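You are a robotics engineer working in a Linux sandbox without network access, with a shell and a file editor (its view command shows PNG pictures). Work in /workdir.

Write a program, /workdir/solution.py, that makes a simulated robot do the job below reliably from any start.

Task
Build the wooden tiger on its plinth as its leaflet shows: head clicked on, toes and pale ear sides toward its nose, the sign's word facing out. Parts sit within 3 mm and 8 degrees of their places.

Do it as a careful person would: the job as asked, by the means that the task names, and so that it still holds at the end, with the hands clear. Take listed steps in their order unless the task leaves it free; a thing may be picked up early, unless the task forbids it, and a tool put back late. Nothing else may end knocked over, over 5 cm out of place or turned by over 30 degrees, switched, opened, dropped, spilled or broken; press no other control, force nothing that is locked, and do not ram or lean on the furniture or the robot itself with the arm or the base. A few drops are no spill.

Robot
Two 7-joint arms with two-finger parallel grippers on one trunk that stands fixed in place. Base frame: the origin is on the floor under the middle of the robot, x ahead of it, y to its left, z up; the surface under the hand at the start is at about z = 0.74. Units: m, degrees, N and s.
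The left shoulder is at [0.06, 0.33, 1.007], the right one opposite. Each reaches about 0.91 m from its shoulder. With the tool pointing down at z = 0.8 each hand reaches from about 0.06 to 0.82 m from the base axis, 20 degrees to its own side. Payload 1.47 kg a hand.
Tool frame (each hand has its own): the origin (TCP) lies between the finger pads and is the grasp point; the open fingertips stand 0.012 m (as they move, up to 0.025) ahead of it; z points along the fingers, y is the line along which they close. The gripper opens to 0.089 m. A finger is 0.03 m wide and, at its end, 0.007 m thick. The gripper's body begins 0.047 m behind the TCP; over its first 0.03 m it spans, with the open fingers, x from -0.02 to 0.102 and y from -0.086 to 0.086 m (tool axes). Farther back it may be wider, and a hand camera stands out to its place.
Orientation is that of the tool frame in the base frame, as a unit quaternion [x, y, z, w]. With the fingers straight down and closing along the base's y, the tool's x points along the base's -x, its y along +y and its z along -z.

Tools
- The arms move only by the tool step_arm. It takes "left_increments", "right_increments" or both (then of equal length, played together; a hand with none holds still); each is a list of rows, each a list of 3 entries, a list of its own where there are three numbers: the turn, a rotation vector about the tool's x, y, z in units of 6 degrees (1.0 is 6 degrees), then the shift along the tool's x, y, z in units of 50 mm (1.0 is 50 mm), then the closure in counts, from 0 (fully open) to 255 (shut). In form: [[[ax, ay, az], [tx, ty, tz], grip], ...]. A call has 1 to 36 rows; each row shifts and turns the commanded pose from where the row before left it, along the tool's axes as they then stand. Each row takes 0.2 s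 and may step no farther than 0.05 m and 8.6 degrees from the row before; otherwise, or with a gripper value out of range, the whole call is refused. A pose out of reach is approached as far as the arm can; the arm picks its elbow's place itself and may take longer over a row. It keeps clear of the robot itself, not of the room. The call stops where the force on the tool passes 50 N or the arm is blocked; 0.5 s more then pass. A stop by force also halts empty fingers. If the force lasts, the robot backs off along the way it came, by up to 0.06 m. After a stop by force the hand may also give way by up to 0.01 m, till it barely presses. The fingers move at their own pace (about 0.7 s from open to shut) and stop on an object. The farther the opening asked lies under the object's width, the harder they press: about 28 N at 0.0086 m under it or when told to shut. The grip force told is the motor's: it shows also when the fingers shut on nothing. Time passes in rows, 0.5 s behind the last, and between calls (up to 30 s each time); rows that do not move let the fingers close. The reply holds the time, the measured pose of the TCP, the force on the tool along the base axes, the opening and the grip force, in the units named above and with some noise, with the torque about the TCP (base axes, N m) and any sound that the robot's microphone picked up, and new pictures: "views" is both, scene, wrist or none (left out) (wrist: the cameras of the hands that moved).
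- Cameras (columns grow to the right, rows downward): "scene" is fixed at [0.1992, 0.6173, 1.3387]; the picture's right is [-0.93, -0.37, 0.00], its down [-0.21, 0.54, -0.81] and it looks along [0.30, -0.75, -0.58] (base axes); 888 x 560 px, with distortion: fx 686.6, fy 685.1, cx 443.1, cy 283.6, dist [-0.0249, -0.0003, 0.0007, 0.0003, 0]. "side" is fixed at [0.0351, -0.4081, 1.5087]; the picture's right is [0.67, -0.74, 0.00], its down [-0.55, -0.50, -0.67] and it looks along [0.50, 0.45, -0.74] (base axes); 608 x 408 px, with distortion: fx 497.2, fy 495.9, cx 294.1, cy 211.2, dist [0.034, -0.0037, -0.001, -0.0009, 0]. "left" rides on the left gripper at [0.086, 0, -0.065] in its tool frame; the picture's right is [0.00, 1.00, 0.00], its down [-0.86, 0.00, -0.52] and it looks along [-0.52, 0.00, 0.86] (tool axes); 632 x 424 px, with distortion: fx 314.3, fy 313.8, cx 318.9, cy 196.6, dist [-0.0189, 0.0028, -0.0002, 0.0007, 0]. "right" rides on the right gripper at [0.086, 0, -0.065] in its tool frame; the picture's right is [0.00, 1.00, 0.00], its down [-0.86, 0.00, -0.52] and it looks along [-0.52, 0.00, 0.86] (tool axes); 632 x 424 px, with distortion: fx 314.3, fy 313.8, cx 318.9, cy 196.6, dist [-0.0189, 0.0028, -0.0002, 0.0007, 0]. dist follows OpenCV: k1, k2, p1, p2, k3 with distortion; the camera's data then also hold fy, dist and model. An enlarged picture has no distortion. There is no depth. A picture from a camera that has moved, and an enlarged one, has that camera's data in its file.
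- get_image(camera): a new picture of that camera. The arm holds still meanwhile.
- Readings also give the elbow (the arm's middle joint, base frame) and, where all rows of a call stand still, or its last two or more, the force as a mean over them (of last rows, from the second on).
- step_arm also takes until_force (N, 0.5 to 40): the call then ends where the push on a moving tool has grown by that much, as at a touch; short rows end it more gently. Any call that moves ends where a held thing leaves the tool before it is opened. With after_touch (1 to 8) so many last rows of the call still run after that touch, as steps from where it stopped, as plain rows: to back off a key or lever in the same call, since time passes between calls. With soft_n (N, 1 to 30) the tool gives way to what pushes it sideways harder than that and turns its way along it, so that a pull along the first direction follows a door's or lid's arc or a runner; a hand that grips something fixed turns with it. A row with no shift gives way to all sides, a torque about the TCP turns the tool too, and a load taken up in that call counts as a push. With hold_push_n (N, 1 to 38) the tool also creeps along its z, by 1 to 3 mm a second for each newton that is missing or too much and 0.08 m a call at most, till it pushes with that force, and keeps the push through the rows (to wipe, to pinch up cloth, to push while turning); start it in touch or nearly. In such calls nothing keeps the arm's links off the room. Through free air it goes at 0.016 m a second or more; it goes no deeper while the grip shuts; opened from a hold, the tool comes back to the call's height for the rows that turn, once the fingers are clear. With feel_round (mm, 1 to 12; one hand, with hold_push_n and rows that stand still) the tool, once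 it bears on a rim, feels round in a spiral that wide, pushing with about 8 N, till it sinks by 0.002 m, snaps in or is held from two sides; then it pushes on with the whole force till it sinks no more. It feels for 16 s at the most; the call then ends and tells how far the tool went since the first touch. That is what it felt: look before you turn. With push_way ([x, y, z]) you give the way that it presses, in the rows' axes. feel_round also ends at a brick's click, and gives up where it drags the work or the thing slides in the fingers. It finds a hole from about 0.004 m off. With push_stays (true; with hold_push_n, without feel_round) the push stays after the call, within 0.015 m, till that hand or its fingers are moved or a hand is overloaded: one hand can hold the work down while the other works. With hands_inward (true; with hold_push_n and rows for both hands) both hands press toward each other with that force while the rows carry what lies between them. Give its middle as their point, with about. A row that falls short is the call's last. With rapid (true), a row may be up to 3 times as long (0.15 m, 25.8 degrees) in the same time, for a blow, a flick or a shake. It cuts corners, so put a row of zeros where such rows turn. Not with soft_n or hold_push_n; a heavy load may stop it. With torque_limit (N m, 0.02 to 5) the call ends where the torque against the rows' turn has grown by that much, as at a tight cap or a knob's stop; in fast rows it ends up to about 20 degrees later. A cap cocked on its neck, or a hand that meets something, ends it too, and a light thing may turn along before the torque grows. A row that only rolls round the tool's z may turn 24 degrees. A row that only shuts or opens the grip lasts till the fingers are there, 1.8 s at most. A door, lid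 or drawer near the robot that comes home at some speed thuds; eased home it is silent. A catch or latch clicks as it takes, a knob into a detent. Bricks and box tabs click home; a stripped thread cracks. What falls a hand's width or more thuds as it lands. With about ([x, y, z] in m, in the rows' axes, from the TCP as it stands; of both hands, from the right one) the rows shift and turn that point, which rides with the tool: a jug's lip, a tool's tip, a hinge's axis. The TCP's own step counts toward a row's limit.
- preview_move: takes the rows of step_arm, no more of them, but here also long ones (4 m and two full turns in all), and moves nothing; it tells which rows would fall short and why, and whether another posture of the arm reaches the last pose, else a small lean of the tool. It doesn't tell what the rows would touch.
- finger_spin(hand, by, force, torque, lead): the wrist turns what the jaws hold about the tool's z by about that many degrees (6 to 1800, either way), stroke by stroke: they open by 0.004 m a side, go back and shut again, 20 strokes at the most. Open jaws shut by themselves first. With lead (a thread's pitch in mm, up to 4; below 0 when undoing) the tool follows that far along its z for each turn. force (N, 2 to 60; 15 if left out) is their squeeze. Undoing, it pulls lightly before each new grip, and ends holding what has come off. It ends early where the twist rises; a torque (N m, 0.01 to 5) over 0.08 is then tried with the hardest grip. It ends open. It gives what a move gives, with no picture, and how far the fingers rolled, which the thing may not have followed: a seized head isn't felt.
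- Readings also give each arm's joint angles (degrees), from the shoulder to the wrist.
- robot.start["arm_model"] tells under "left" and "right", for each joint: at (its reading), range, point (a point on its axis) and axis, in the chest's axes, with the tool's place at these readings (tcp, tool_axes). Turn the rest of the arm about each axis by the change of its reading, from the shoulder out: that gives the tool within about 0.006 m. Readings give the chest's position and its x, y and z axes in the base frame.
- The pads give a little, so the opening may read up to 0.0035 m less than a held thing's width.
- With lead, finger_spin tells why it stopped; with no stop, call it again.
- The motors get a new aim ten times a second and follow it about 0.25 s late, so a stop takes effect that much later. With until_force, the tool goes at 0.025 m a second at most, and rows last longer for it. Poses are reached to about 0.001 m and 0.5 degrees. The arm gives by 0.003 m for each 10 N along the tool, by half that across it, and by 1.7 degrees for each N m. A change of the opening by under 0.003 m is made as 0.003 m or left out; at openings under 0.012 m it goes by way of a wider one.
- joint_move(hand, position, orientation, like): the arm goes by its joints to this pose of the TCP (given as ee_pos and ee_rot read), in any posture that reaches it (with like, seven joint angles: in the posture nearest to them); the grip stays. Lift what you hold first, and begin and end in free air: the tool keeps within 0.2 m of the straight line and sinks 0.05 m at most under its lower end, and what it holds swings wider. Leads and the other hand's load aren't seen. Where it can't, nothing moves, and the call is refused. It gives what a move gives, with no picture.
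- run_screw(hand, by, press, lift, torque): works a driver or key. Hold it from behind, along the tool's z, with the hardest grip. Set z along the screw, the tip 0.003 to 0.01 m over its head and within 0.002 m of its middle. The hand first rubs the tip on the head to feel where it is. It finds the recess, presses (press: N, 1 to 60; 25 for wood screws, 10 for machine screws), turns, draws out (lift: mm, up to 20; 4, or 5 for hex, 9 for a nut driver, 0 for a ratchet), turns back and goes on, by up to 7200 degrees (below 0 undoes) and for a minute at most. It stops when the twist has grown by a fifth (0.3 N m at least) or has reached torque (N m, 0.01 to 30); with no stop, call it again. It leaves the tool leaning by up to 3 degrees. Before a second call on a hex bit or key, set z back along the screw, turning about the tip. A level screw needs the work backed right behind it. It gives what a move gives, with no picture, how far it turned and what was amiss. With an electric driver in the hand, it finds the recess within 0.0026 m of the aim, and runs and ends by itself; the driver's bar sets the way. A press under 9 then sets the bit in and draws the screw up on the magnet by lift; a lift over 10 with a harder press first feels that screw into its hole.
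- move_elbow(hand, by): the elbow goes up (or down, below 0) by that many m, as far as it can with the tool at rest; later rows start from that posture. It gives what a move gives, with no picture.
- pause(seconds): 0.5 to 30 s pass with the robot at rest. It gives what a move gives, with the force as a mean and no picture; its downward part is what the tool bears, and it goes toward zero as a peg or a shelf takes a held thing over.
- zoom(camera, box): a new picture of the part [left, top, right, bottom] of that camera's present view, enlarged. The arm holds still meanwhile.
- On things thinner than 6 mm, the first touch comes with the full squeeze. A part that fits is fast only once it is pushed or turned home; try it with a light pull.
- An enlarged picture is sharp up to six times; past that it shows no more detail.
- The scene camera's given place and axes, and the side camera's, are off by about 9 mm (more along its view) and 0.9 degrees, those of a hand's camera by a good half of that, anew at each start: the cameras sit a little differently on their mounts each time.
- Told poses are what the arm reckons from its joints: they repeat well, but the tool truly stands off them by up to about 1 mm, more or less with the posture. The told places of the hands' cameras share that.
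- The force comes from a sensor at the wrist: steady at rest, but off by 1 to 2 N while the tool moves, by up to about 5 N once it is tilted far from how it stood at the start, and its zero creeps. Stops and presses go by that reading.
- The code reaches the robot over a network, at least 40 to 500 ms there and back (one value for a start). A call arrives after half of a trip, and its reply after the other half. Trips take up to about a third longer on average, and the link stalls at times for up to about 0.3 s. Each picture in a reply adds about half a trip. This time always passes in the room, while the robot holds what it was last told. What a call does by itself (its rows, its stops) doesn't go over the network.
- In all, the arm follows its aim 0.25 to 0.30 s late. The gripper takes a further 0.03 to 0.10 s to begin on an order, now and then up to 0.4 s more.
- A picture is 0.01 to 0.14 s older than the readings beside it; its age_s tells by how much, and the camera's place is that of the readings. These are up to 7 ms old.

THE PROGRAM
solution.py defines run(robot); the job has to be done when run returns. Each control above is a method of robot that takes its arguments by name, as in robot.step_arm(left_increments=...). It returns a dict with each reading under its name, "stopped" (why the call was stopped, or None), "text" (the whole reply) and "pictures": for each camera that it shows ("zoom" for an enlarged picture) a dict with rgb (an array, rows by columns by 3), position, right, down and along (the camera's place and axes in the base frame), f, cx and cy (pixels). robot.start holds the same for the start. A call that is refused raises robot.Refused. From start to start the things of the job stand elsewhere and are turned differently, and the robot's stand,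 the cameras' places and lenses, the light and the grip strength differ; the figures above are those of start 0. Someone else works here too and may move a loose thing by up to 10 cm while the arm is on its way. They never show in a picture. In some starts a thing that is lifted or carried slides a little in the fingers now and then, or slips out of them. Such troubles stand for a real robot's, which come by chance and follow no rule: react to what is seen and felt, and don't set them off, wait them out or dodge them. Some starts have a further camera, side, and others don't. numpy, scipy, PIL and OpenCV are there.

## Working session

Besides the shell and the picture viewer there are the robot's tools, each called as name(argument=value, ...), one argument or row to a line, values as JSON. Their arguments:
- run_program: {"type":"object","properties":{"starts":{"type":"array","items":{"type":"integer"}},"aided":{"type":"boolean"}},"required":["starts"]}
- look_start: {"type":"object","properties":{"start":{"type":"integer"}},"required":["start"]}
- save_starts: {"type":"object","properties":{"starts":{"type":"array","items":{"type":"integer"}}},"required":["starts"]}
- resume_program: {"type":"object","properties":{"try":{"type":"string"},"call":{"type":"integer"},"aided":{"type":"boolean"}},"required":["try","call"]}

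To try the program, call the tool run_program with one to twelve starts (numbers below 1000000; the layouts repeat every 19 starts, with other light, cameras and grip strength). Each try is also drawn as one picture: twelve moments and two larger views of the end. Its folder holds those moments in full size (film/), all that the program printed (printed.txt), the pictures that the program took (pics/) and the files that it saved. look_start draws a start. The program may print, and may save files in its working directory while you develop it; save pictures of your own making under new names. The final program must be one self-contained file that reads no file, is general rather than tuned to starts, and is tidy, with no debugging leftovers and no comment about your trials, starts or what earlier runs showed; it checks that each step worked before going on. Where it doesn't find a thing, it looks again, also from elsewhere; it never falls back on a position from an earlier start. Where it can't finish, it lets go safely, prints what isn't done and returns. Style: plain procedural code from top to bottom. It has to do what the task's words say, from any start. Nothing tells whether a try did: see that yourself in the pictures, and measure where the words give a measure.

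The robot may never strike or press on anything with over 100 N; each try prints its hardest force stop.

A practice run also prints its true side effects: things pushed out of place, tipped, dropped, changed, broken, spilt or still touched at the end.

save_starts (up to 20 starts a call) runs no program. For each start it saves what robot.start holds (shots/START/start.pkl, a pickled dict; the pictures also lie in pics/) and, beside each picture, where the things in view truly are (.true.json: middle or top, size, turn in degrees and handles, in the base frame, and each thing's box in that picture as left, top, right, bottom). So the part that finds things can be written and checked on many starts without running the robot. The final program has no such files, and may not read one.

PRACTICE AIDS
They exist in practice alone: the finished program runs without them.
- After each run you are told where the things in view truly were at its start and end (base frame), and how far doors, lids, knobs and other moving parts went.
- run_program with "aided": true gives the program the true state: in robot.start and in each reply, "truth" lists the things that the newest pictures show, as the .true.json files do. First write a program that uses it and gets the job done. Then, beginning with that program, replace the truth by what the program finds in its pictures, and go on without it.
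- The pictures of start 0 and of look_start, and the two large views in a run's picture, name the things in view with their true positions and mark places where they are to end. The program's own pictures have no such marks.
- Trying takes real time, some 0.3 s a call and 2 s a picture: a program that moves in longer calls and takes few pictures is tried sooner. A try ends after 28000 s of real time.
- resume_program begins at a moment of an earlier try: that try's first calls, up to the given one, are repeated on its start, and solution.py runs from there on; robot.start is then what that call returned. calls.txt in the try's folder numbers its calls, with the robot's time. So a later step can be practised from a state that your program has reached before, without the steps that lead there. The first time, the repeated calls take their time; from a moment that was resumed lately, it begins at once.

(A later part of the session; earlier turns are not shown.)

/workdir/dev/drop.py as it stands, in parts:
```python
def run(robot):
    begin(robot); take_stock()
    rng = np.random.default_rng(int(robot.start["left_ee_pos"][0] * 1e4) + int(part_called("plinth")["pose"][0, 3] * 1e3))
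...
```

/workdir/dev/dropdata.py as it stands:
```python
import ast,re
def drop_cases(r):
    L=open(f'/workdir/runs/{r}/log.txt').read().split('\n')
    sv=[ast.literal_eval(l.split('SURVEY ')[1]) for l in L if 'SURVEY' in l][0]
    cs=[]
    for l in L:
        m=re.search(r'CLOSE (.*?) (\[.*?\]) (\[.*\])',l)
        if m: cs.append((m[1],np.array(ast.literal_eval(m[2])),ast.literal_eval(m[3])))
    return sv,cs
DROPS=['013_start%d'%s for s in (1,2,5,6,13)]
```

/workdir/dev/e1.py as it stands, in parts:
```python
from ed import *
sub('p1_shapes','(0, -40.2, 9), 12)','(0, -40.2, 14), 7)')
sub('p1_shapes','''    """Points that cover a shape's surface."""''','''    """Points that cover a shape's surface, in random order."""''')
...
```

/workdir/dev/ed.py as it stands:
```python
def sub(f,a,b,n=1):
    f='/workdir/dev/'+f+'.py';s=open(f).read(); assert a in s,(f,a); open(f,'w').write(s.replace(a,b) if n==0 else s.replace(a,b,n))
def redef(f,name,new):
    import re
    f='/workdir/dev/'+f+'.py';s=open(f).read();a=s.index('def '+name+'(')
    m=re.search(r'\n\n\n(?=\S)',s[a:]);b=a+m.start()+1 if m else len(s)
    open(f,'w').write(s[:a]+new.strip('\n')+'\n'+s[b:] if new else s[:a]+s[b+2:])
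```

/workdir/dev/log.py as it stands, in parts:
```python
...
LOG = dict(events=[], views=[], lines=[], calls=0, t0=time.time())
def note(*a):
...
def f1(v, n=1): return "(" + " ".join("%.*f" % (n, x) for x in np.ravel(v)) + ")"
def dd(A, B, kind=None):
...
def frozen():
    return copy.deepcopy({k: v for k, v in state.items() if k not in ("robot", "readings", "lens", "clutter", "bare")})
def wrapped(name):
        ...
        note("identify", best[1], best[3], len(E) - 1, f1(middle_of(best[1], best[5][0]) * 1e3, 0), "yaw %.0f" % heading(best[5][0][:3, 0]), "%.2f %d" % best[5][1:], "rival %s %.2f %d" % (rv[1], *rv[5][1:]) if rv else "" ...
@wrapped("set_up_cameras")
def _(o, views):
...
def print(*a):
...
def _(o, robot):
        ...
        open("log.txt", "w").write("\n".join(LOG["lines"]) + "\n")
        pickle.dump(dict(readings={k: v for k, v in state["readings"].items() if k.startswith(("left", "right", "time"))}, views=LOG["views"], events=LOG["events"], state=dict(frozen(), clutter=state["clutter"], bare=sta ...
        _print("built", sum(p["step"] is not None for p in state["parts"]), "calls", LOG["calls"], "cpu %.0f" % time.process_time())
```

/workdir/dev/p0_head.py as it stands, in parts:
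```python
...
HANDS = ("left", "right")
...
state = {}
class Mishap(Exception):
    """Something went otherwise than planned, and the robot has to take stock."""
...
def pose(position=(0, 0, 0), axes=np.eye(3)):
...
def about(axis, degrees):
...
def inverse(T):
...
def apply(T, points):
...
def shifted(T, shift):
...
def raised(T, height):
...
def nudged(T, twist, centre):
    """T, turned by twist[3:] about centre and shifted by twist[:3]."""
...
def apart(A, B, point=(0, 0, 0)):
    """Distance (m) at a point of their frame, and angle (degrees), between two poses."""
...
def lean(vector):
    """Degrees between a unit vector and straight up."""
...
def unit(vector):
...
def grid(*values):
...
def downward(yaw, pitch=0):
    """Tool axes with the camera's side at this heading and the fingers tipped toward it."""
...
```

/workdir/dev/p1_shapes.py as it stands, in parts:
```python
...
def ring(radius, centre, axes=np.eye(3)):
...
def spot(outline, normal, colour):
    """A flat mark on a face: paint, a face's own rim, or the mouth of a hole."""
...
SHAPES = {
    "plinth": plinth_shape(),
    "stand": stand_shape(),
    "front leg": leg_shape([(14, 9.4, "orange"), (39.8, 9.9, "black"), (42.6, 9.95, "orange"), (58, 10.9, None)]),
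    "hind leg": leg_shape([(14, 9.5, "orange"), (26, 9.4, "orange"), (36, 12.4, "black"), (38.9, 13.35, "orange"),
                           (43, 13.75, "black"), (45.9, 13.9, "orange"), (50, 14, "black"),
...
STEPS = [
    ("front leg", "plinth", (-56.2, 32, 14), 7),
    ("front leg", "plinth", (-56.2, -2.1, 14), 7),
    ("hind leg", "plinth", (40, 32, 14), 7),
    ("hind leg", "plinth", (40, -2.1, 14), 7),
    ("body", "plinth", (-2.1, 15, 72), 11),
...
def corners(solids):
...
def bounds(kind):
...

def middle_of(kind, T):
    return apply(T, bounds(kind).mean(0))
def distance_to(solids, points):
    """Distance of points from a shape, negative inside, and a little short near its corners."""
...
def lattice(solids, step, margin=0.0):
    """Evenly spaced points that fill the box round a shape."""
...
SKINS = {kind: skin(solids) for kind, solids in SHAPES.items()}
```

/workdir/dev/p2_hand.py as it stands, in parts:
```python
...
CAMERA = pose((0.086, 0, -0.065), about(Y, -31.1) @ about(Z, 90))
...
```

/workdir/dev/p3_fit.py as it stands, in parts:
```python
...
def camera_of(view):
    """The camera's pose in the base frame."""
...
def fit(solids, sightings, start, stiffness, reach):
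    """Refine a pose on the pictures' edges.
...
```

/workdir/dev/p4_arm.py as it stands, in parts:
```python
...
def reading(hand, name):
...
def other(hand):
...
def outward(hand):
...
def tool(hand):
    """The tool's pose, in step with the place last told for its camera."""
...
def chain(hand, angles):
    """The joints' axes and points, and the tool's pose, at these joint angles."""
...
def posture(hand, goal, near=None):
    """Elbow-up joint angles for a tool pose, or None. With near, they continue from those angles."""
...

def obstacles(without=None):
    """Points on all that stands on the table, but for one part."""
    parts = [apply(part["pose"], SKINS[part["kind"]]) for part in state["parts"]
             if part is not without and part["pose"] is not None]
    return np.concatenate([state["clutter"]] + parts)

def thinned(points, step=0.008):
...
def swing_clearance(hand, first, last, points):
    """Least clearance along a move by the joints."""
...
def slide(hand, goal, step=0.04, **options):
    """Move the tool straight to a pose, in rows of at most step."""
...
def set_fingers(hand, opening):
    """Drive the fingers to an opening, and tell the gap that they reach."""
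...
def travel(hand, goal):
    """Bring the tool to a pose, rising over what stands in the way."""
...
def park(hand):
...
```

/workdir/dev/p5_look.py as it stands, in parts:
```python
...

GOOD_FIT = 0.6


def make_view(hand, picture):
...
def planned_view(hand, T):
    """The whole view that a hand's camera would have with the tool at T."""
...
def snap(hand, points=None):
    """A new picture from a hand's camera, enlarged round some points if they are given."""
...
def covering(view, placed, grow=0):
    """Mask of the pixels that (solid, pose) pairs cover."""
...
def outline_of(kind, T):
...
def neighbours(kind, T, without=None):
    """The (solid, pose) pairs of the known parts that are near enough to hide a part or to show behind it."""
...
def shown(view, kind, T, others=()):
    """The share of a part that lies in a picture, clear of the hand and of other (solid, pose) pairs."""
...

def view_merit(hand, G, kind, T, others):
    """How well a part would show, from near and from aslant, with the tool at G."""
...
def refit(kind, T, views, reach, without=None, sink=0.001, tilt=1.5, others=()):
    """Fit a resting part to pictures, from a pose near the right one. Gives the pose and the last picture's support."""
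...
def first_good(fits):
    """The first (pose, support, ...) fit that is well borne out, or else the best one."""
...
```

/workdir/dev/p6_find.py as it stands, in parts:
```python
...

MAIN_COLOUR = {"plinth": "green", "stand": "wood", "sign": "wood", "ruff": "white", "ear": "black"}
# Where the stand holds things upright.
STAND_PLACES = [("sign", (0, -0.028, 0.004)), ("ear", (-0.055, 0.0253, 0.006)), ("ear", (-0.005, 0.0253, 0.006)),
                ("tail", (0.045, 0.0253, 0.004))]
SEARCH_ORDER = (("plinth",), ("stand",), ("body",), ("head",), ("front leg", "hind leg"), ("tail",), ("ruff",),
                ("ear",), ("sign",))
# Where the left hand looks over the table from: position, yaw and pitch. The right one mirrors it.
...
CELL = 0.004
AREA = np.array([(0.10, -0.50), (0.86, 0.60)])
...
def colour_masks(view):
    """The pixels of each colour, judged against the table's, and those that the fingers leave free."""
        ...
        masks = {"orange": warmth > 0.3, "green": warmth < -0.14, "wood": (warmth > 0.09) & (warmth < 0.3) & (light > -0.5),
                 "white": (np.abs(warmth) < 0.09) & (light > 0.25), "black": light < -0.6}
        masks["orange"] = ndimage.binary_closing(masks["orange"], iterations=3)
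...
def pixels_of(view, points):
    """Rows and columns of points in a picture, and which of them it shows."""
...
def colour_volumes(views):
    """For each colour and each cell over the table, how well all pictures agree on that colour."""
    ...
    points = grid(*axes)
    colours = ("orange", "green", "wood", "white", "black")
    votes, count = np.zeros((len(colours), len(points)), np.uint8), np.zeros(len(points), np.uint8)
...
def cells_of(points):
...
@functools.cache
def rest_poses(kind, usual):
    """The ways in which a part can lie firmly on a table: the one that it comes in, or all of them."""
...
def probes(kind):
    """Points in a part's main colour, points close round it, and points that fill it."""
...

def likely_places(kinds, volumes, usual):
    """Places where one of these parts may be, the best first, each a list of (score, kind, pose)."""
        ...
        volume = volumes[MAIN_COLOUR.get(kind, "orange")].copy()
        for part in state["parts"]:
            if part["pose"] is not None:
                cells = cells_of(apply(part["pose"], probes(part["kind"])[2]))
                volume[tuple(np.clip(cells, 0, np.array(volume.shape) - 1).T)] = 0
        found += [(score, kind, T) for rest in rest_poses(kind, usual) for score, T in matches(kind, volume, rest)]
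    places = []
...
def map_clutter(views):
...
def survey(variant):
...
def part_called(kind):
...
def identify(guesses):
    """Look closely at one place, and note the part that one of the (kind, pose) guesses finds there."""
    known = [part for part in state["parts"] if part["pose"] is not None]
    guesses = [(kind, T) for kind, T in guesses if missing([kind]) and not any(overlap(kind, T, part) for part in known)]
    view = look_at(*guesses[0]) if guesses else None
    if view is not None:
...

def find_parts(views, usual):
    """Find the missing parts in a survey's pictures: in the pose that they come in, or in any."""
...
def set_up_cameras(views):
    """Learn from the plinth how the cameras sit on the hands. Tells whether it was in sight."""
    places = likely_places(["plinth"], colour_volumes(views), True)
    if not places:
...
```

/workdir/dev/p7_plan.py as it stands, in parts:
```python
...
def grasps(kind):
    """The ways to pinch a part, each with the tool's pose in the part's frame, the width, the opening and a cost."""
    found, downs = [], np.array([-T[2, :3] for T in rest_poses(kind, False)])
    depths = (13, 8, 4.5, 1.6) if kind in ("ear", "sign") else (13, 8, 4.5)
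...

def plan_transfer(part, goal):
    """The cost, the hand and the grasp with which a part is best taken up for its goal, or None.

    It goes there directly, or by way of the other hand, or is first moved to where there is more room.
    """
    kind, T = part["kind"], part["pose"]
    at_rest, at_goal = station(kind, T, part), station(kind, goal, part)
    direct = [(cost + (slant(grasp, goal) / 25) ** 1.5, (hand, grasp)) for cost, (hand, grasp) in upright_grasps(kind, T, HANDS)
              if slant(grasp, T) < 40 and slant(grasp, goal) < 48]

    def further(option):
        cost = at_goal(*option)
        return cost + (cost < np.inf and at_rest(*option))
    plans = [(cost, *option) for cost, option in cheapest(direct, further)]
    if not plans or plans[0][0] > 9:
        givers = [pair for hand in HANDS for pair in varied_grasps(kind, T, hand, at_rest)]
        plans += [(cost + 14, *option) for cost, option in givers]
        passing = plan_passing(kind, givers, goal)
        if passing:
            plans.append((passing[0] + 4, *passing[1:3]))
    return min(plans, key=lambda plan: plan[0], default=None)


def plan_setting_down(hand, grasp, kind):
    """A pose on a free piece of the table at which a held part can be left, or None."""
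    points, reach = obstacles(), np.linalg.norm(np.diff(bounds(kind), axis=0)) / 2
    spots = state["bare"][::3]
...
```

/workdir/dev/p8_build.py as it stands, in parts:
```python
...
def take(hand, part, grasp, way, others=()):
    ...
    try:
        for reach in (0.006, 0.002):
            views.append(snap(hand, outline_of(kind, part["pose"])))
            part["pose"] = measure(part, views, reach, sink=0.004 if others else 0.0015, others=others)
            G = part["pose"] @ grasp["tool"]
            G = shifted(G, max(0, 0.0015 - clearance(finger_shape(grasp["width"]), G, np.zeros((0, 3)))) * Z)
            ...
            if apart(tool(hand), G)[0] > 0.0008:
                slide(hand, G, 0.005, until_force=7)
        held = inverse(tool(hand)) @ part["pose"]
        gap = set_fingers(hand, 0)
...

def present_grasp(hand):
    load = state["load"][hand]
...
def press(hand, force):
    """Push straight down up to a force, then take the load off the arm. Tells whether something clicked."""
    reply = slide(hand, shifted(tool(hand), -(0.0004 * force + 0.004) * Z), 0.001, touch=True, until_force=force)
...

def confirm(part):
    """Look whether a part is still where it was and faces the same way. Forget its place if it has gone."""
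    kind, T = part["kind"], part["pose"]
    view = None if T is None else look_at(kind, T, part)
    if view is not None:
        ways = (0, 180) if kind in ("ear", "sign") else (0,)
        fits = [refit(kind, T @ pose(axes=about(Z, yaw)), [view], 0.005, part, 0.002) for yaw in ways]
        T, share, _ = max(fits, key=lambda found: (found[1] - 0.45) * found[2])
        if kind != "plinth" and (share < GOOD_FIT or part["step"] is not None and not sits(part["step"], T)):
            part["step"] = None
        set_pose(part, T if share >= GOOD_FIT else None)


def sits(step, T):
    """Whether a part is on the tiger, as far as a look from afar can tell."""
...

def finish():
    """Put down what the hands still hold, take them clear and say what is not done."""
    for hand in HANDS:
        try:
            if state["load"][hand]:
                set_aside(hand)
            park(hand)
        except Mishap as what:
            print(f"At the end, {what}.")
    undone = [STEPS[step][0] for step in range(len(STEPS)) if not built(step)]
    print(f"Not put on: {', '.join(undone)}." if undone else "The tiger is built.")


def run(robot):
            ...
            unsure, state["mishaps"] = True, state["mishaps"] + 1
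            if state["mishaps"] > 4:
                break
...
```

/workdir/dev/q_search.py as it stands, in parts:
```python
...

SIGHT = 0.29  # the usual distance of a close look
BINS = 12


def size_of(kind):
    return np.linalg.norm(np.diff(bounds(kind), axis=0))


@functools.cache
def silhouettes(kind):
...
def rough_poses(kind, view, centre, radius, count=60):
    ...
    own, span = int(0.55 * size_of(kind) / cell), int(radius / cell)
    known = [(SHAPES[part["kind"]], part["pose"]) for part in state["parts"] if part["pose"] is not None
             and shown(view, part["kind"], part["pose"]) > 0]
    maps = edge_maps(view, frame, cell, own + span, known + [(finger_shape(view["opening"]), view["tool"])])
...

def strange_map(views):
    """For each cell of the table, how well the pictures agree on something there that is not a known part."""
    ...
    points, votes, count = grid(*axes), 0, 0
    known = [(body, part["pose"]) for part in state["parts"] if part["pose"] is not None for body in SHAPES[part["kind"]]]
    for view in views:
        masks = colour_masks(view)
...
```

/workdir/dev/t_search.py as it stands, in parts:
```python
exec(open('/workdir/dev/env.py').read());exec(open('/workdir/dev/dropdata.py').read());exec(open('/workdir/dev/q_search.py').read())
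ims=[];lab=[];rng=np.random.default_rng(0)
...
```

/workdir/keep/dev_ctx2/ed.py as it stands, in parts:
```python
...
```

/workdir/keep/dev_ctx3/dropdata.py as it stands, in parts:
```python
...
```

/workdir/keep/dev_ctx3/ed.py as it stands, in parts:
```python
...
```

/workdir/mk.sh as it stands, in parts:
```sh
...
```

View /workdir/pics/c.png

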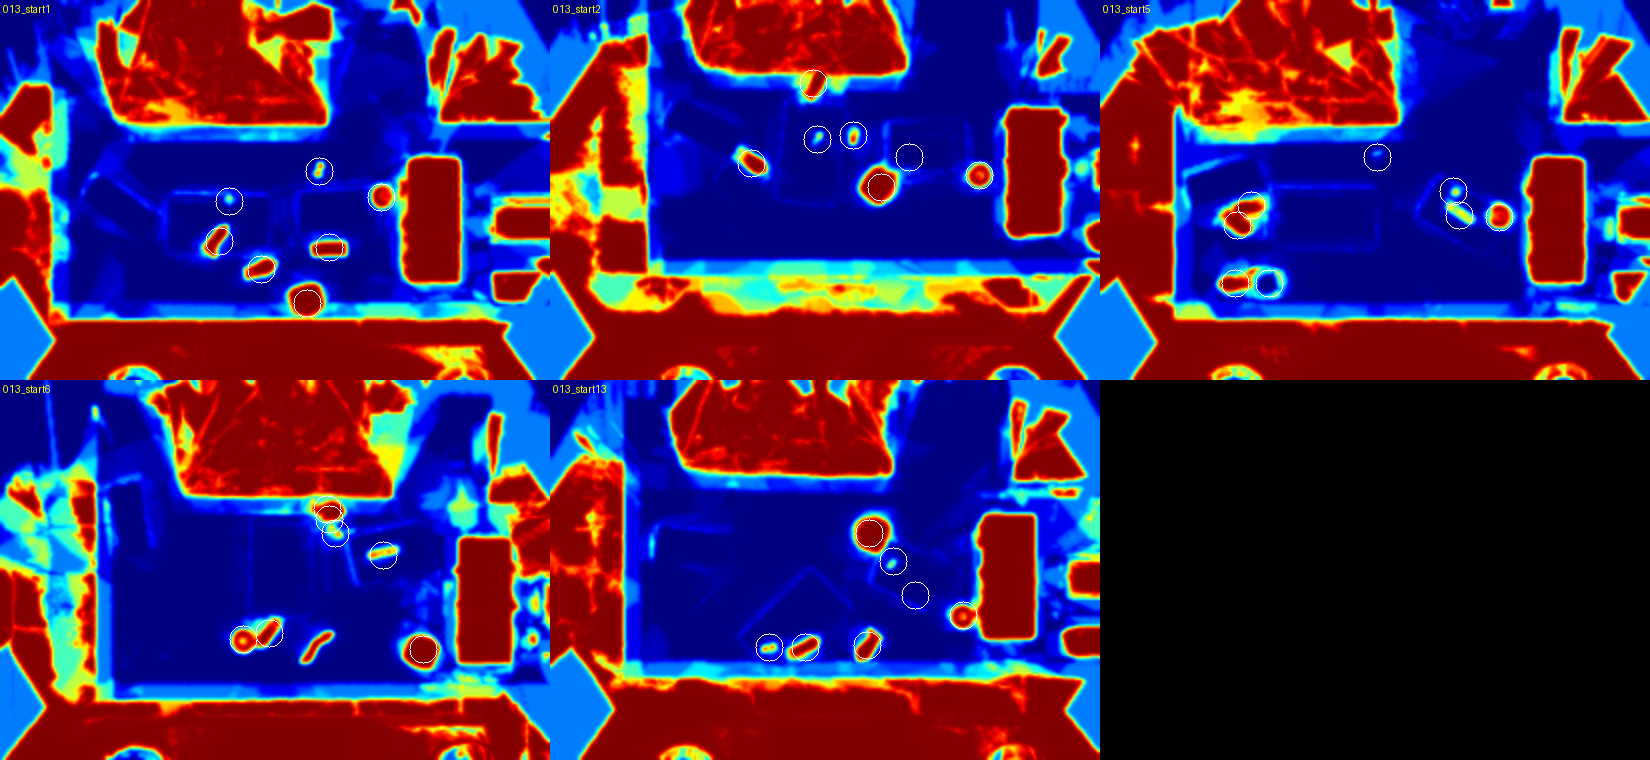

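View /workdir/pics/a.png

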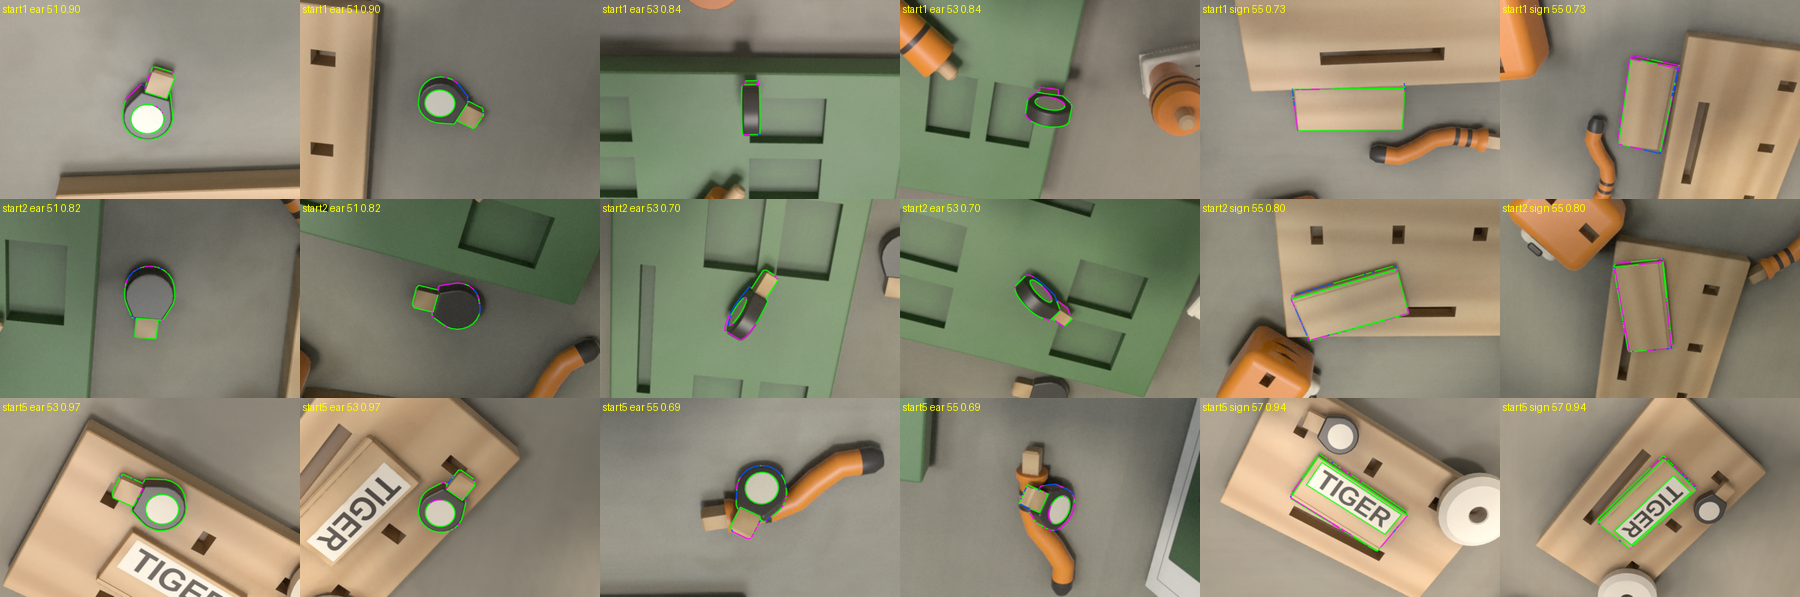

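```bash
cd /workdir/dev && git init -q . 2>/dev/null; git add -A >/dev/null; git commit -qm ctx3 ; PYTHONPATH=. python - <<'EOF'
from ed import *
sub('p1_shapes','''def middle_of(''','''def size_of(kind):
    return np.linalg.norm(np.diff(bounds(kind), axis=0))


def middle_of(''')
sub('p5_look','GOOD_FIT = 0.6\n','GOOD_FIT = 0.6\nSIGHT = 0.29  # the usual distance of a close look\n')
redef('p5_look','view_merit','''
def sight_line(view, point):
    return camera_of(view)[:3, 3] - point


def view_merit(view, kind, T, others):
    """How well a part would show in a view: from near, from aslant and, if it has a front, from there."""
    sight = sight_line(view, middle_of(kind, T))
    facing = -unit(sight) @ T[:3, FRONT[kind]] if kind in FRONT else 1
    if np.linalg.norm(sight) > 0.4 or not 18 < lean(unit(sight)) < 58 or abs(facing) < 0.35:
        return 0.0
    line = middle_of(kind, T) + np.linspace(0.2, 1, 20)[:, None] * sight
    blocked = len(state["clutter"]) and cKDTree(line).query(state["clutter"])[0].min() < 0.012
    return shown(view, kind, T, others) * (0.5 if blocked else 1) * (0.6 if kind == "sign" and facing < 0 else 1)
''')
redef('p5_look','look_at','''
def look_at(kind, T, without=None, radius=0.0, unlike=None):
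    """An enlarged picture of a part's place and a radius round it, or None if it can't be seen.

    A hand moves for it if it has to, or to look from another side than the view unlike.
    """
    others, points, middle = neighbours(kind, T, without), thinned(obstacles()), middle_of(kind, T)
    spots = [(0.05, hand, tool(hand)) for hand in HANDS if not radius]
    stances = ((0, SIGHT), (0, 0.37), (-15, 0.35))
    for hand, yaw, (pitch, distance) in itertools.product(HANDS, range(0, 360, 30), stances):
        axes = downward(yaw + 13 * state["mishaps"], pitch)
        G = pose(middle - apply(pose(axes=axes) @ CAMERA, about(X, 6) @ Z * distance), axes)
        way, angle = apart(tool(hand), G)
        spots.append((-0.1 * way - 0.0002 * angle - 2 * radius * (distance > SIGHT), hand, G))
    spots = [(bonus + view_merit(view, kind, T, others), hand, G) for bonus, hand, G in spots
             if (view := planned_view(hand, G))
             and not (unlike and unit(sight_line(view, middle)) @ unit(sight_line(unlike, middle)) > 0.75)]
    for merit, hand, G in sorted(spots, key=lambda spot: -spot[0]):
        if merit < 0.1:
            break
        if apart(tool(hand), G)[0] > 0.002:
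            angles = posture(hand, G) if G[1, 3] * outward(hand) > -0.2 else None
            if angles is None or swing_clearance(hand, angles, angles, points) < 0.025:
                continue
            park(other(hand))
            travel(hand, G)
        return snap(hand, np.r_[outline_of(kind, T), ring(radius, middle)])
    return None
''')
sub('p5_look','GOOD_FIT = 0.6\n','GOOD_FIT = 0.6\nFRONT = {"ear": 0, "sign": 1}  # the axis against which a flat part faces\n')
redef('p5_look','measure','''
def measure(part, views, reach, least=GOOD_FIT, **options):
    """A part's pose from pictures of its place. Raises a mishap if it is not there."""
    shifts = np.r_[[0 * Z], ring(reach, 0)[::4], ring(2 * reach, 0)[::2]]
    T, share, _ = first_good(refit(part["kind"], shifted(part["pose"], shift), views, reach, part, **options)
                             for shift in shifts)
    if share < least:
        raise Mishap(f"the {part['kind']} is not where it was")
    return T
''')
# p6
redef('p6_find','rest_poses','''
def rest_poses(kind):
    """The ways in which a part can lie firmly on a table."""
    core = lattice(SHAPES[kind], 0.003)
    middle = core[distance_to(SHAPES[kind], core) < 0].mean(0)
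    points, rests = corners(SHAPES[kind]) - middle, []
    tipped = ring(np.sin(0.15), [0, 0, -np.cos(0.15)])
    for *down, offset in sorted(ConvexHull(points).equations.tolist(), key=lambda plane: -plane[3]):
        if all(T[2, :3] @ down > -0.9 for T in rests):
            R = Rotation.align_vectors([-Z], [down])[0].as_matrix()
            if (points @ R.T @ tipped.T).max(0).min() > -offset:
                rests.append(pose(-offset * Z - R @ middle, R))
    return rests


def usual_poses(kind):
    """The ways in which a part comes: upright, but for the tail, which lies on either side."""
    return [T for T in rest_poses(kind) if (abs(T[2, 1]) > 0.9 if kind == "tail" else T[2, 2] > 0.99)]
''')
sub('p6_find','def likely_places(kinds, volumes, usual):','def likely_places(kinds, volumes):')
sub('p6_find','for rest in rest_poses(kind, usual) for','for rest in usual_poses(kind) for')
sub('p6_find','colour_volumes(views), True)','colour_volumes(views))')
sub('p6_find','''SEARCH_ORDER = (("plinth",), ("stand",), ("body",), ("head",), ("front leg", "hind leg"), ("tail",), ("ruff",),
                ("ear",), ("sign",))''','''BASES = ("plinth", "stand")
SEARCH_ORDER = (("body",), ("head",), ("front leg", "hind leg"), ("tail",), ("ruff",))''')
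sub('p6_find','MAIN_COLOUR = {"plinth": "green", "stand": "wood", "sign": "wood", "ruff": "white", "ear": "black"}','MAIN_COLOUR = {"plinth": "green", "stand": "wood", "ruff": "white"}')
sub('p6_find','colours = ("orange", "green", "wood", "white", "black")','colours = ("orange", "green", "wood", "white")')
sub('p6_find',', "black": light < -0.6}','}')
redef('p6_find','find_parts','''
def find_standing(groups, volumes):
    """Find missing parts that stand on the table as they came. The kinds in a group look alike from afar."""
    for kinds in groups:
        if missing(kinds):
            for place in likely_places(kinds, volumes)[:len(missing(kinds)) + 2]:
                identify([(kind, T) for _, kind, T in place])


def find_in_stand():
    stand = part_called("stand")["pose"]
    for kind, place in STAND_PLACES if stand is not None else ():
        yaws = range(0, 360, 90 if kind == "tail" else 180)
        identify([(kind, stand @ pose(place, about(Z, yaw))) for yaw in yaws])
''')
sub('p6_find','''    known = [(body, part["pose"]) for part in state["parts"] if part["pose"] is not None for body in SHAPES[part["kind"]]]
    clear, coloured''','''    known = [(body, part["pose"]) for part in located() for body in SHAPES[part["kind"]]]
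    clear, coloured''')
sub('p6_find','''        for part in state["parts"]:
            if part["pose"] is not None:
                cells = cells_of(apply(part["pose"], probes(part["kind"])[2]))
                volume[tuple(np.clip(cells, 0, np.array(volume.shape) - 1).T)] = 0
''','''        for part in located():
            cells = cells_of(apply(part["pose"], probes(part["kind"])[2]))
            volume[tuple(np.clip(cells, 0, np.array(volume.shape) - 1).T)] = 0
''')
redef('p6_find','overlap','''
def taken_up(kind, T):
    """Whether a part at this pose would fill much the same space as a known one."""
    for part in located():
        inside = distance_to(SHAPES[part["kind"]], apply(inverse(part["pose"]) @ T, SKINS[kind][::10])) < 0.001
        if inside.mean() > (0.55 if part["kind"] in BASES else 0.3):
            return True
    return False
''')
sub('p6_find','''    known = [part for part in state["parts"] if part["pose"] is not None]
    guesses = [(kind, T) for kind, T in guesses if missing([kind]) and not any(overlap(kind, T, part) for part in known)]
''','''    guesses = [(kind, T) for kind, T in guesses if missing([kind]) and not taken_up(kind, T)]
''')
sub('p4_arm','''def obstacles(without=None):
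    """Points on all that stands on the table, but for one part."""
    parts = [apply(part["pose"], SKINS[part["kind"]]) for part in state["parts"]
             if part is not without and part["pose"] is not None]
''','''def located():
    return [part for part in state["parts"] if part["pose"] is not None]


def obstacles(without=None):
    """Points on all that stands on the table, but for one part."""
    parts = [apply(part["pose"], SKINS[part["kind"]]) for part in located() if part is not without]
''')
sub('p7_plan','rest_poses(kind, False)','rest_poses(kind)',0)
sub('p7_plan','np.linalg.norm(np.diff(bounds(kind), axis=0)) / 2','size_of(kind) / 2')

q=open('q_search.py').read()
q=q.replace('SIGHT = 0.29  # the usual distance of a close look\nBINS = 12\n','BINS = 12  # directions into which edges are sorted\n').replace('''def size_of(kind):
    return np.linalg.norm(np.diff(bounds(kind), axis=0))


''','')
q=q.replace('''for part in state["parts"] if part["pose"] is not None
             and shown(''','''for part in located() if shown(''')
q=q[:q.index('def strange_map')]+'''def search_round(centre, radius):
    """Look for the missing parts, lying in any way, within a radius of a point. Tells whether one was there."""
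    kinds = sorted({part["kind"] for part in missing()} - set(BASES))
    first = kinds and look_at("ruff", pose(centre), radius=radius + max(map(size_of, kinds)) / 2)
    if not first:
        return False
    fits = [(*free_fit(kind, T, [first], 0.003), kind) for kind in kinds for T in rough_poses(kind, first, centre, radius)]
    fits = sorted((fit for fit in fits if fit[2] > GOOD_FIT and not taken_up(fit[3], fit[1])), key=lambda fit: -fit[0])
    if not fits:
        return False
    _, T, _, kind = fits[0]
    second = look_at(kind, T, unlike=first)
    guesses = [fit[1] for fit in fits if fit[3] == kind][:12]
    T, share = best_pose(kind, guesses, [first, second] if second else [first])
    if share > GOOD_FIT and not taken_up(kind, T) and outline_of(kind, T)[:, 2].min() > state["table"] - 0.004:
        set_pose(missing([kind])[0], T)
        return True
    return False


def strange_volume(views):
    """For each cell over the table or on the tiger, how well the pictures agree on something unknown there."""
    axes = [np.arange(low, high, CELL) for low, high in AREA.T] + [state["table"] + np.arange(CELL / 2, 0.21, CELL)]
    points, shape = grid(*axes), [len(axis) for axis in axes]
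    near = points[:, 2] < state["table"] + 0.05
    for part in located():
        low, high = bounds(part["kind"]) + [[-0.025], [0.025]]
        local = apply(inverse(part["pose"]), points)
        near |= ((local > low) & (local < high)).all(1)
    known = [(body, part["pose"]) for part in located() for body in SHAPES[part["kind"]]]
    votes, count, volume = 0, 0, np.zeros(len(points), np.float32)
    for view in views:
        masks = colour_masks(view)
        usual = masks["plain"].copy()
        for colour in {body["colour"] for body, _ in known}:
            expected = masks[colour] if colour in ("green", "wood", "orange") else True
            usual |= expected & covering(view, [pair for pair in known if pair[0]["colour"] == colour], 2)
        rows, columns, seen = pixels_of(view, points[near])
        votes, count = votes + (seen & ~usual[rows, columns]), count + seen
    volume[near] = (votes / np.maximum(count, 2)) ** 2
    return ndimage.gaussian_filter(volume.reshape(shape), 1.0)


def new_things(views):
    """The (centre, radius) of each thing that has turned up since the first survey, the clearest first."""
    volume = strange_volume(views) - ndimage.maximum_filter(state["background"], 3)
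    labels, count = ndimage.label(volume > 0.2)
    things = []
    for label in range(1, count + 1):
        cells = np.argwhere(labels == label)
        weights = volume[tuple(cells.T)] ** 2
        middle = weights @ cells / weights.sum()
        radius = min(0.015 + CELL * np.linalg.norm(cells - middle, axis=1).max(), 0.07)
        things.append((weights.max(), np.r_[AREA[0], state["table"] + CELL / 2] + middle * CELL, radius))
    return [thing[1:] for thing in sorted(things, key=lambda thing: -thing[0])]


def find_fallen(views):
    """Find missing parts where something new shows, or else on the stand or the plinth, against which they may not."""
    places = new_things(views)[:len(missing()) + 3]
    places += [(apply(part["pose"], (x, 0, 0.022)), 0.06) for part in located()[::-1] if part["kind"] in BASES
               for x in (-0.045, 0.045)]
    for centre, radius in places:
        while search_round(centre, radius):
            pass
'''
open('p6_search.py','w').write(q)
import os; os.remove('q_search.py')

# p8
sub('p8_build','''        for reach in (0.006, 0.002):
            views.append(snap(hand, outline_of(kind, part["pose"])))
            part["pose"] = measure(part, views, reach, sink=0.004 if others else 0.0015, others=others)
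''','''        for reach, least in ((0.006, GOOD_FIT), (0.002, 0.45)):
            views.append(snap(hand, outline_of(kind, part["pose"])))
            part["pose"] = measure(part, views, reach, least, sink=0.004 if others else 0.0015, others=others)
''')
sub('p8_build','''                slide(hand, G, 0.005, until_force=7)
''','''                slide(hand, G, 0.005, touch=True, until_force=7)
            if apart(tool(hand), G)[0] > 0.003:
                raise Mishap(f"the fingers met something on their way to the {kind}")
''')
sub('p8_build','"""Push straight down up to a force, then take the load off the arm. Tells whether something clicked."""','"""Push straight down up to a force. Tells whether something clicked."""')
redef('p8_build','fetch','''
def on_plinth(part):
    local = apply(inverse(part_called("plinth")["pose"]) @ part["pose"], SKINS[part["kind"]])
    return (np.abs(local[:, :2]) < bounds("plinth")[1, :2]).all(1).any()


def fetch(step):
    """Pick up the part for a step, or first one that has fallen onto the plinth and is in the way."""
    kind = STEPS[step][0]
    loose = [part for part in located() if part["step"] is None and part["kind"] not in BASES]
    wanted = [part for part in loose if part["kind"] == kind]
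    for parts in (filter(on_plinth, wanted), filter(on_plinth, loose), wanted):
        plans = [(plan, part) for part in parts
                 if (plan := plan_transfer(part, goal_of(step) if part["kind"] == kind else None))]
        if plans:
            (_, hand, grasp), part = min(plans, key=lambda pair: pair[0][0])
            park(other(hand))
            take(hand, part, grasp, Z)
            slide(hand, shifted(tool(hand), 0.03 * Z), 0.01)
            return
    raise Mishap(f"there is no way to take up the {kind}")
''')
redef('p7_plan','plan_transfer','''
def plan_transfer(part, goal):
    """The cost, the hand and the grasp with which a part is best taken up for its goal, or None.

    It goes there directly or by way of the other hand. Failing that, or with no goal, it is only moved.
    """
    kind, T = part["kind"], part["pose"]
    at_rest, plans = station(kind, T, part), []
    if goal is not None:
        at_goal = station(kind, goal, part)
        direct = [(cost + (slant(grasp, goal) / 25) ** 1.5, (hand, grasp))
                  for cost, (hand, grasp) in upright_grasps(kind, T, HANDS)
                  if slant(grasp, T) < 40 and slant(grasp, goal) < 48]
        best = cheapest(direct, lambda option: (cost := at_goal(*option)) + (cost < np.inf and at_rest(*option)))
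        plans = [(cost, *option) for cost, option in best]
    if not plans or plans[0][0] > 9:
        givers = [pair for hand in HANDS for pair in varied_grasps(kind, T, hand, at_rest)]
        plans += [(cost + 14, *option) for cost, option in givers]
        passing = goal is not None and plan_passing(kind, givers, goal)
        if passing:
            plans.append((passing[0] + 4, *passing[1:3]))
    return min(plans, key=lambda plan: plan[0], default=None)
''')
redef('p8_build','confirm','''
def confirm(part):
    """Look whether a part is still where it was and faces the same way. Forget its place if it has gone."""
    kind, T = part["kind"], part["pose"]
    view = None if T is None else look_at(kind, T, part)
    if view is not None:
        axes = [0 * Z, Z, X, Y][:{"ear": 2, "sign": 4}.get(kind, 1)]
        flips = [nudged(np.eye(4), np.r_[0 * Z, np.pi * axis], bounds(kind).mean(0)) for axis in axes]
        fits = [refit(kind, T @ flip, [view], 0.005, part, 0.002) for flip in flips]
        T, share, _ = max(fits, key=lambda found: (found[1] - 0.45) * found[2] + 25 * (found is fits[0]))
        if kind != "plinth" and (share < GOOD_FIT or part["step"] is not None and not sits(part["step"], T)):
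            part["step"] = None
        set_pose(part, T if share >= GOOD_FIT else None)
''')
redef('p8_build','take_stock','''
def adopt():
    """Count the loose parts that are found sitting in their places as put on."""
    for step, (kind, host, *_) in enumerate(STEPS):
        if not built(step) and not missing(["plinth"]) and (host == "plinth" or part_called(host)["step"] is not None):
            for part in located():
                if part["kind"] == kind and part["step"] is None and in_place(step, part["pose"]):
                    part["step"] = step
                    set_pose(part, part["pose"])


def take_stock():
    """Find out where every part is, and look again from elsewhere for those that are missing."""
    for hand in HANDS:
        if tool(hand)[2, 3] < 1.0:
            slide(hand, raised(tool(hand), 1.0))
    for variant in range(3):
        views = survey(variant)
        state["calibrated"] = state["calibrated"] or set_up_cameras(views)
        if not state["calibrated"]:
            continue
        map_clutter(views)
        if variant == 0:
            for part in located():
                if part["step"] is None:
                    confirm(part)
            inspect()
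        volumes = colour_volumes(views)
        find_standing([[kind] for kind in BASES], volumes)
        find_in_stand()
        if "background" in state and missing():
            find_fallen(views)
        find_standing(SEARCH_ORDER, volumes)
        map_clutter(views)
        if "background" not in state:
            state["background"] = strange_volume(views)
        if not missing():
            break
    adopt()
''')
redef('p8_build','finish','''
def finish():
    """Put down what the hands still hold, take them clear and say what is not done."""
    for hand, action in itertools.product(HANDS, (set_aside, lower_and_let_go, park)):
        try:
            if state["load"][hand] or action is park:
                action(hand)
        except Mishap as what:
            print(f"At the end, {what}.")
    undone = [STEPS[step][0] for step in range(len(STEPS)) if not built(step)]
    print(f"Not put on: {', '.join(undone)}." if undone else "The tiger is built.")
''')
sub('p8_build','''def present_grasp(''','''def lower_and_let_go(hand):
    """Leave the held part on whatever lies under it."""
    slide(hand, shifted(tool(hand), (state["table"] - tool(hand)[2, 3]) * Z), 0.005, touch=True, until_force=4)
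    let_go(hand, Z)


def present_grasp(''')
sub('p8_build','state["mishaps"] > 4','state["mishaps"] > 8')
sub('log','"clutter", "bare")})','"clutter", "bare", "background")})')
sub('log','bare=state.get("bare"))','bare=state.get("bare"), background=state.get("background"))')
sub('log','''@wrapped("set_up_cameras")''','''@wrapped("search_round")
def _(o, centre, radius):
    n = len(LOG["views"]); before = [p for p in missing()]; LOG["best"] = None; r = o(centre, radius)
    got = [p for p in before if p["pose"] is not None]
    if len(LOG["views"]) > n: note("search", f1(centre * 1e3, 0), "r %.0f" % (radius * 1e3), list(range(n, len(LOG["views"]))), r, LOG["best"] and "%.2f" % LOG["best"], [(p["kind"], f1(middle_of(p["kind"], p["pose"]) * 1e3, 0), f1(p["pose"][2, :3], 2)) for p in got])
    return r
@wrapped("best_pose")
def _(o, kind, guesses, views):
    r = o(kind, guesses, views); LOG["best"] = r[1]
    for v in views: LOG["events"].append(("refit", kind, r[0], [v["n"]], 0, (r[0], r[1], 0)))
    return r
@wrapped("measure")
def _(o, part, views, *a, **k):
    n = len(LOG["events"]); LOG["quiet"] = True; T = part["pose"]
    try: return o(part, views, *a, **k)
    finally:
        LOG["quiet"] = False; E = LOG["events"][n:]; b = max(E, key=lambda e: e[5][1] + .04 * (e is E[0]))
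        note("  measure", part["kind"], b[3], dd(T, b[5][0], part["kind"]), "%.2f %d" % b[5][1:], "x%d" % len(E) if len(E) > 1 else "")
@wrapped("confirm")
def _(o, part):
    n = len(LOG["events"]); LOG["quiet"] = True; T, step = part["pose"], part["step"]
    try: return o(part)
    finally:
        LOG["quiet"] = False; E = LOG["events"][n:]
        if E: note("  confirm", part["kind"], step, E[0][3], "GONE" if part["pose"] is None else dd(T, part["pose"], part["kind"]), " ".join("%.2f/%d" % e[5][1:] for e in E), "UNBUILT" if step != part["step"] else "")
        elif T is not None: note("  confirm", part["kind"], "NO VIEW")
@wrapped("set_up_cameras")''')
EOF
cat > t_new.py <<'EOF'
exec(open('/workdir/dev/env.py').read());exec(open('/workdir/dev/dropdata.py').read())
for r in DROPS:
    d=load_run(r);sv,cs=drop_cases(r)
    V0=[get_view(d,n) for n in range(2,10)]
    first=[k for k,x in enumerate(d['views']) if all(p['pose'] is not None for p in x['state']['parts'])][0];get_view(d,first)
    t=time.time();bg=strange_volume(V0);t=time.time()-t
    V=[get_view(d,n) for n in sv];state['background']=bg
    o=[]
    for c,rad in new_things(V):
        k=min(cs,key=lambda x:np.linalg.norm(x[1]-c));e=np.linalg.norm(k[1]-c)
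        o.append('%s %.0f/%.0f'%(k[0],e*1e3,rad*1e3) if e<.05 else '?%s/%.0f'%(np.round(c*1e3).astype(int),rad*1e3))
    print(r,'%.1f'%t,o)
EOF
export OMP_NUM_THREADS=1 OPENBLAS_NUM_THREADS=1; python t_new.py; ls p*.py
```

```text
013_start1 1.7 ['head 7/66', 'hind leg 2/58', 'sign 11/58', 'front leg 8/60', 'ruff 1/51', 'ear 3/35', '?[205  22 742]/50', 'ear 7/29', 'sign 42/17', '?[ 856 -220  753]/15']
013_start2 1.7 ['hind leg 6/63', 'front leg 9/66', 'head 7/69', 'ruff 9/56', 'ear 5/38', '?[788 513 741]/20', '?[693  27 780]/27', '?[856  50 776]/17', '?[770 456 740]/17']
013_start5 1.6 ['hind leg 15/70', 'hind leg 23/70', 'ruff 3/52', 'ear 6/35', 'sign 7/56', '?[271 268 819]/46', 'ear 12/24', '?[775 525 742]/19', '?[332 269 815]/25', '?[ 782 -408  742]/17', '?[446 356 835]/24', '?[295 297 809]/20', '?[308 268 830]/15', 'ear 26/15']
013_start6 1.6 ['hind leg 8/70', 'head 6/65', 'front leg 24/70', '?[326 -35 749]/64', 'sign 6/51', '?[ 145 -448  765]/20', '?[644 574 740]/17', '?[856 320 768]/15', '?[664 567 740]/19', 'ear 47/19', '?[632 572 752]/15', '?[628 568 756]/15', '?[ 146 -456  740]/17', '?[ 160 -444  772]/15']
013_start13 1.7 ['head 6/68', 'hind leg 4/58', 'ruff 9/54', 'front leg 13/57', 'ear 8/31', '?[332 460 744]/29', 'ear 14/26', '?[693 528 749]/39', '?[ 616 -498  742]/22', '?[646 505 760]/46', '?[611 530 752]/49', '?[672 497 762]/27', '?[100 376 778]/17', '?[652 488 780]/15', '?[692 512 772]/15']
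p0_head.py
p1_shapes.py
p2_hand.py
p3_fit.py
p4_arm.py
p5_look.py
p6_find.py
p6_search.py
p7_plan.py
p8_build.pybash: git: command not found
bash: git: command not found
```

```bash
cd /workdir/dev && PYTHONPATH=. python - <<'EOF'
from ed import *
sub('p6_search','for colour in {body["colour"] for body, _ in known}:','for colour in {body["colour"] for body, _ in known} - {"pocket"}:')
EOF
cat > slip.py <<'EOF'


# ======== practice only: let chosen parts fall on their way
SLIP = {}
@wrapped("begin")
def _(o, robot):
    o(robot); rng = np.random.default_rng(int(robot.start["pictures"]["left"]["rgb"].sum()) % 100000)
    SLIP.update(rng=rng, steps=set(rng.choice([0, 1, 2, 3, 4, 5, 6, 7, 8, 9, 10, 7, 10, 9], 4).tolist())); note("WILL DROP", SLIP["steps"])
@wrapped("swing")
def _(o, hand, goal, angles):
    if state["load"][hand] and next_step() in SLIP["steps"]:
        SLIP["steps"].remove(next_step()); f = SLIP["rng"].choice([0, .1, .4, .7, 1])
        now = reading(hand, "joint angles"); mid = now + f * (angles - now)
        if f: o(hand, chain(hand, mid)[2] @ state["offset"][hand], mid)
        load = state["load"][hand]; state["load"][hand] = None
        note("DROP", load["part"]["kind"], f, f1(middle_of(load["part"]["kind"], tool(hand) @ load["held"]) * 1e3, 0))
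        set_fingers(hand, load["opening"]); set_fingers(hand, 0)
        raise Mishap("the %s was dropped" % load["part"]["kind"])
    o(hand, goal, angles)
EOF
cd ..; ./mk.sh log
```

```text
2127 solution.py
```

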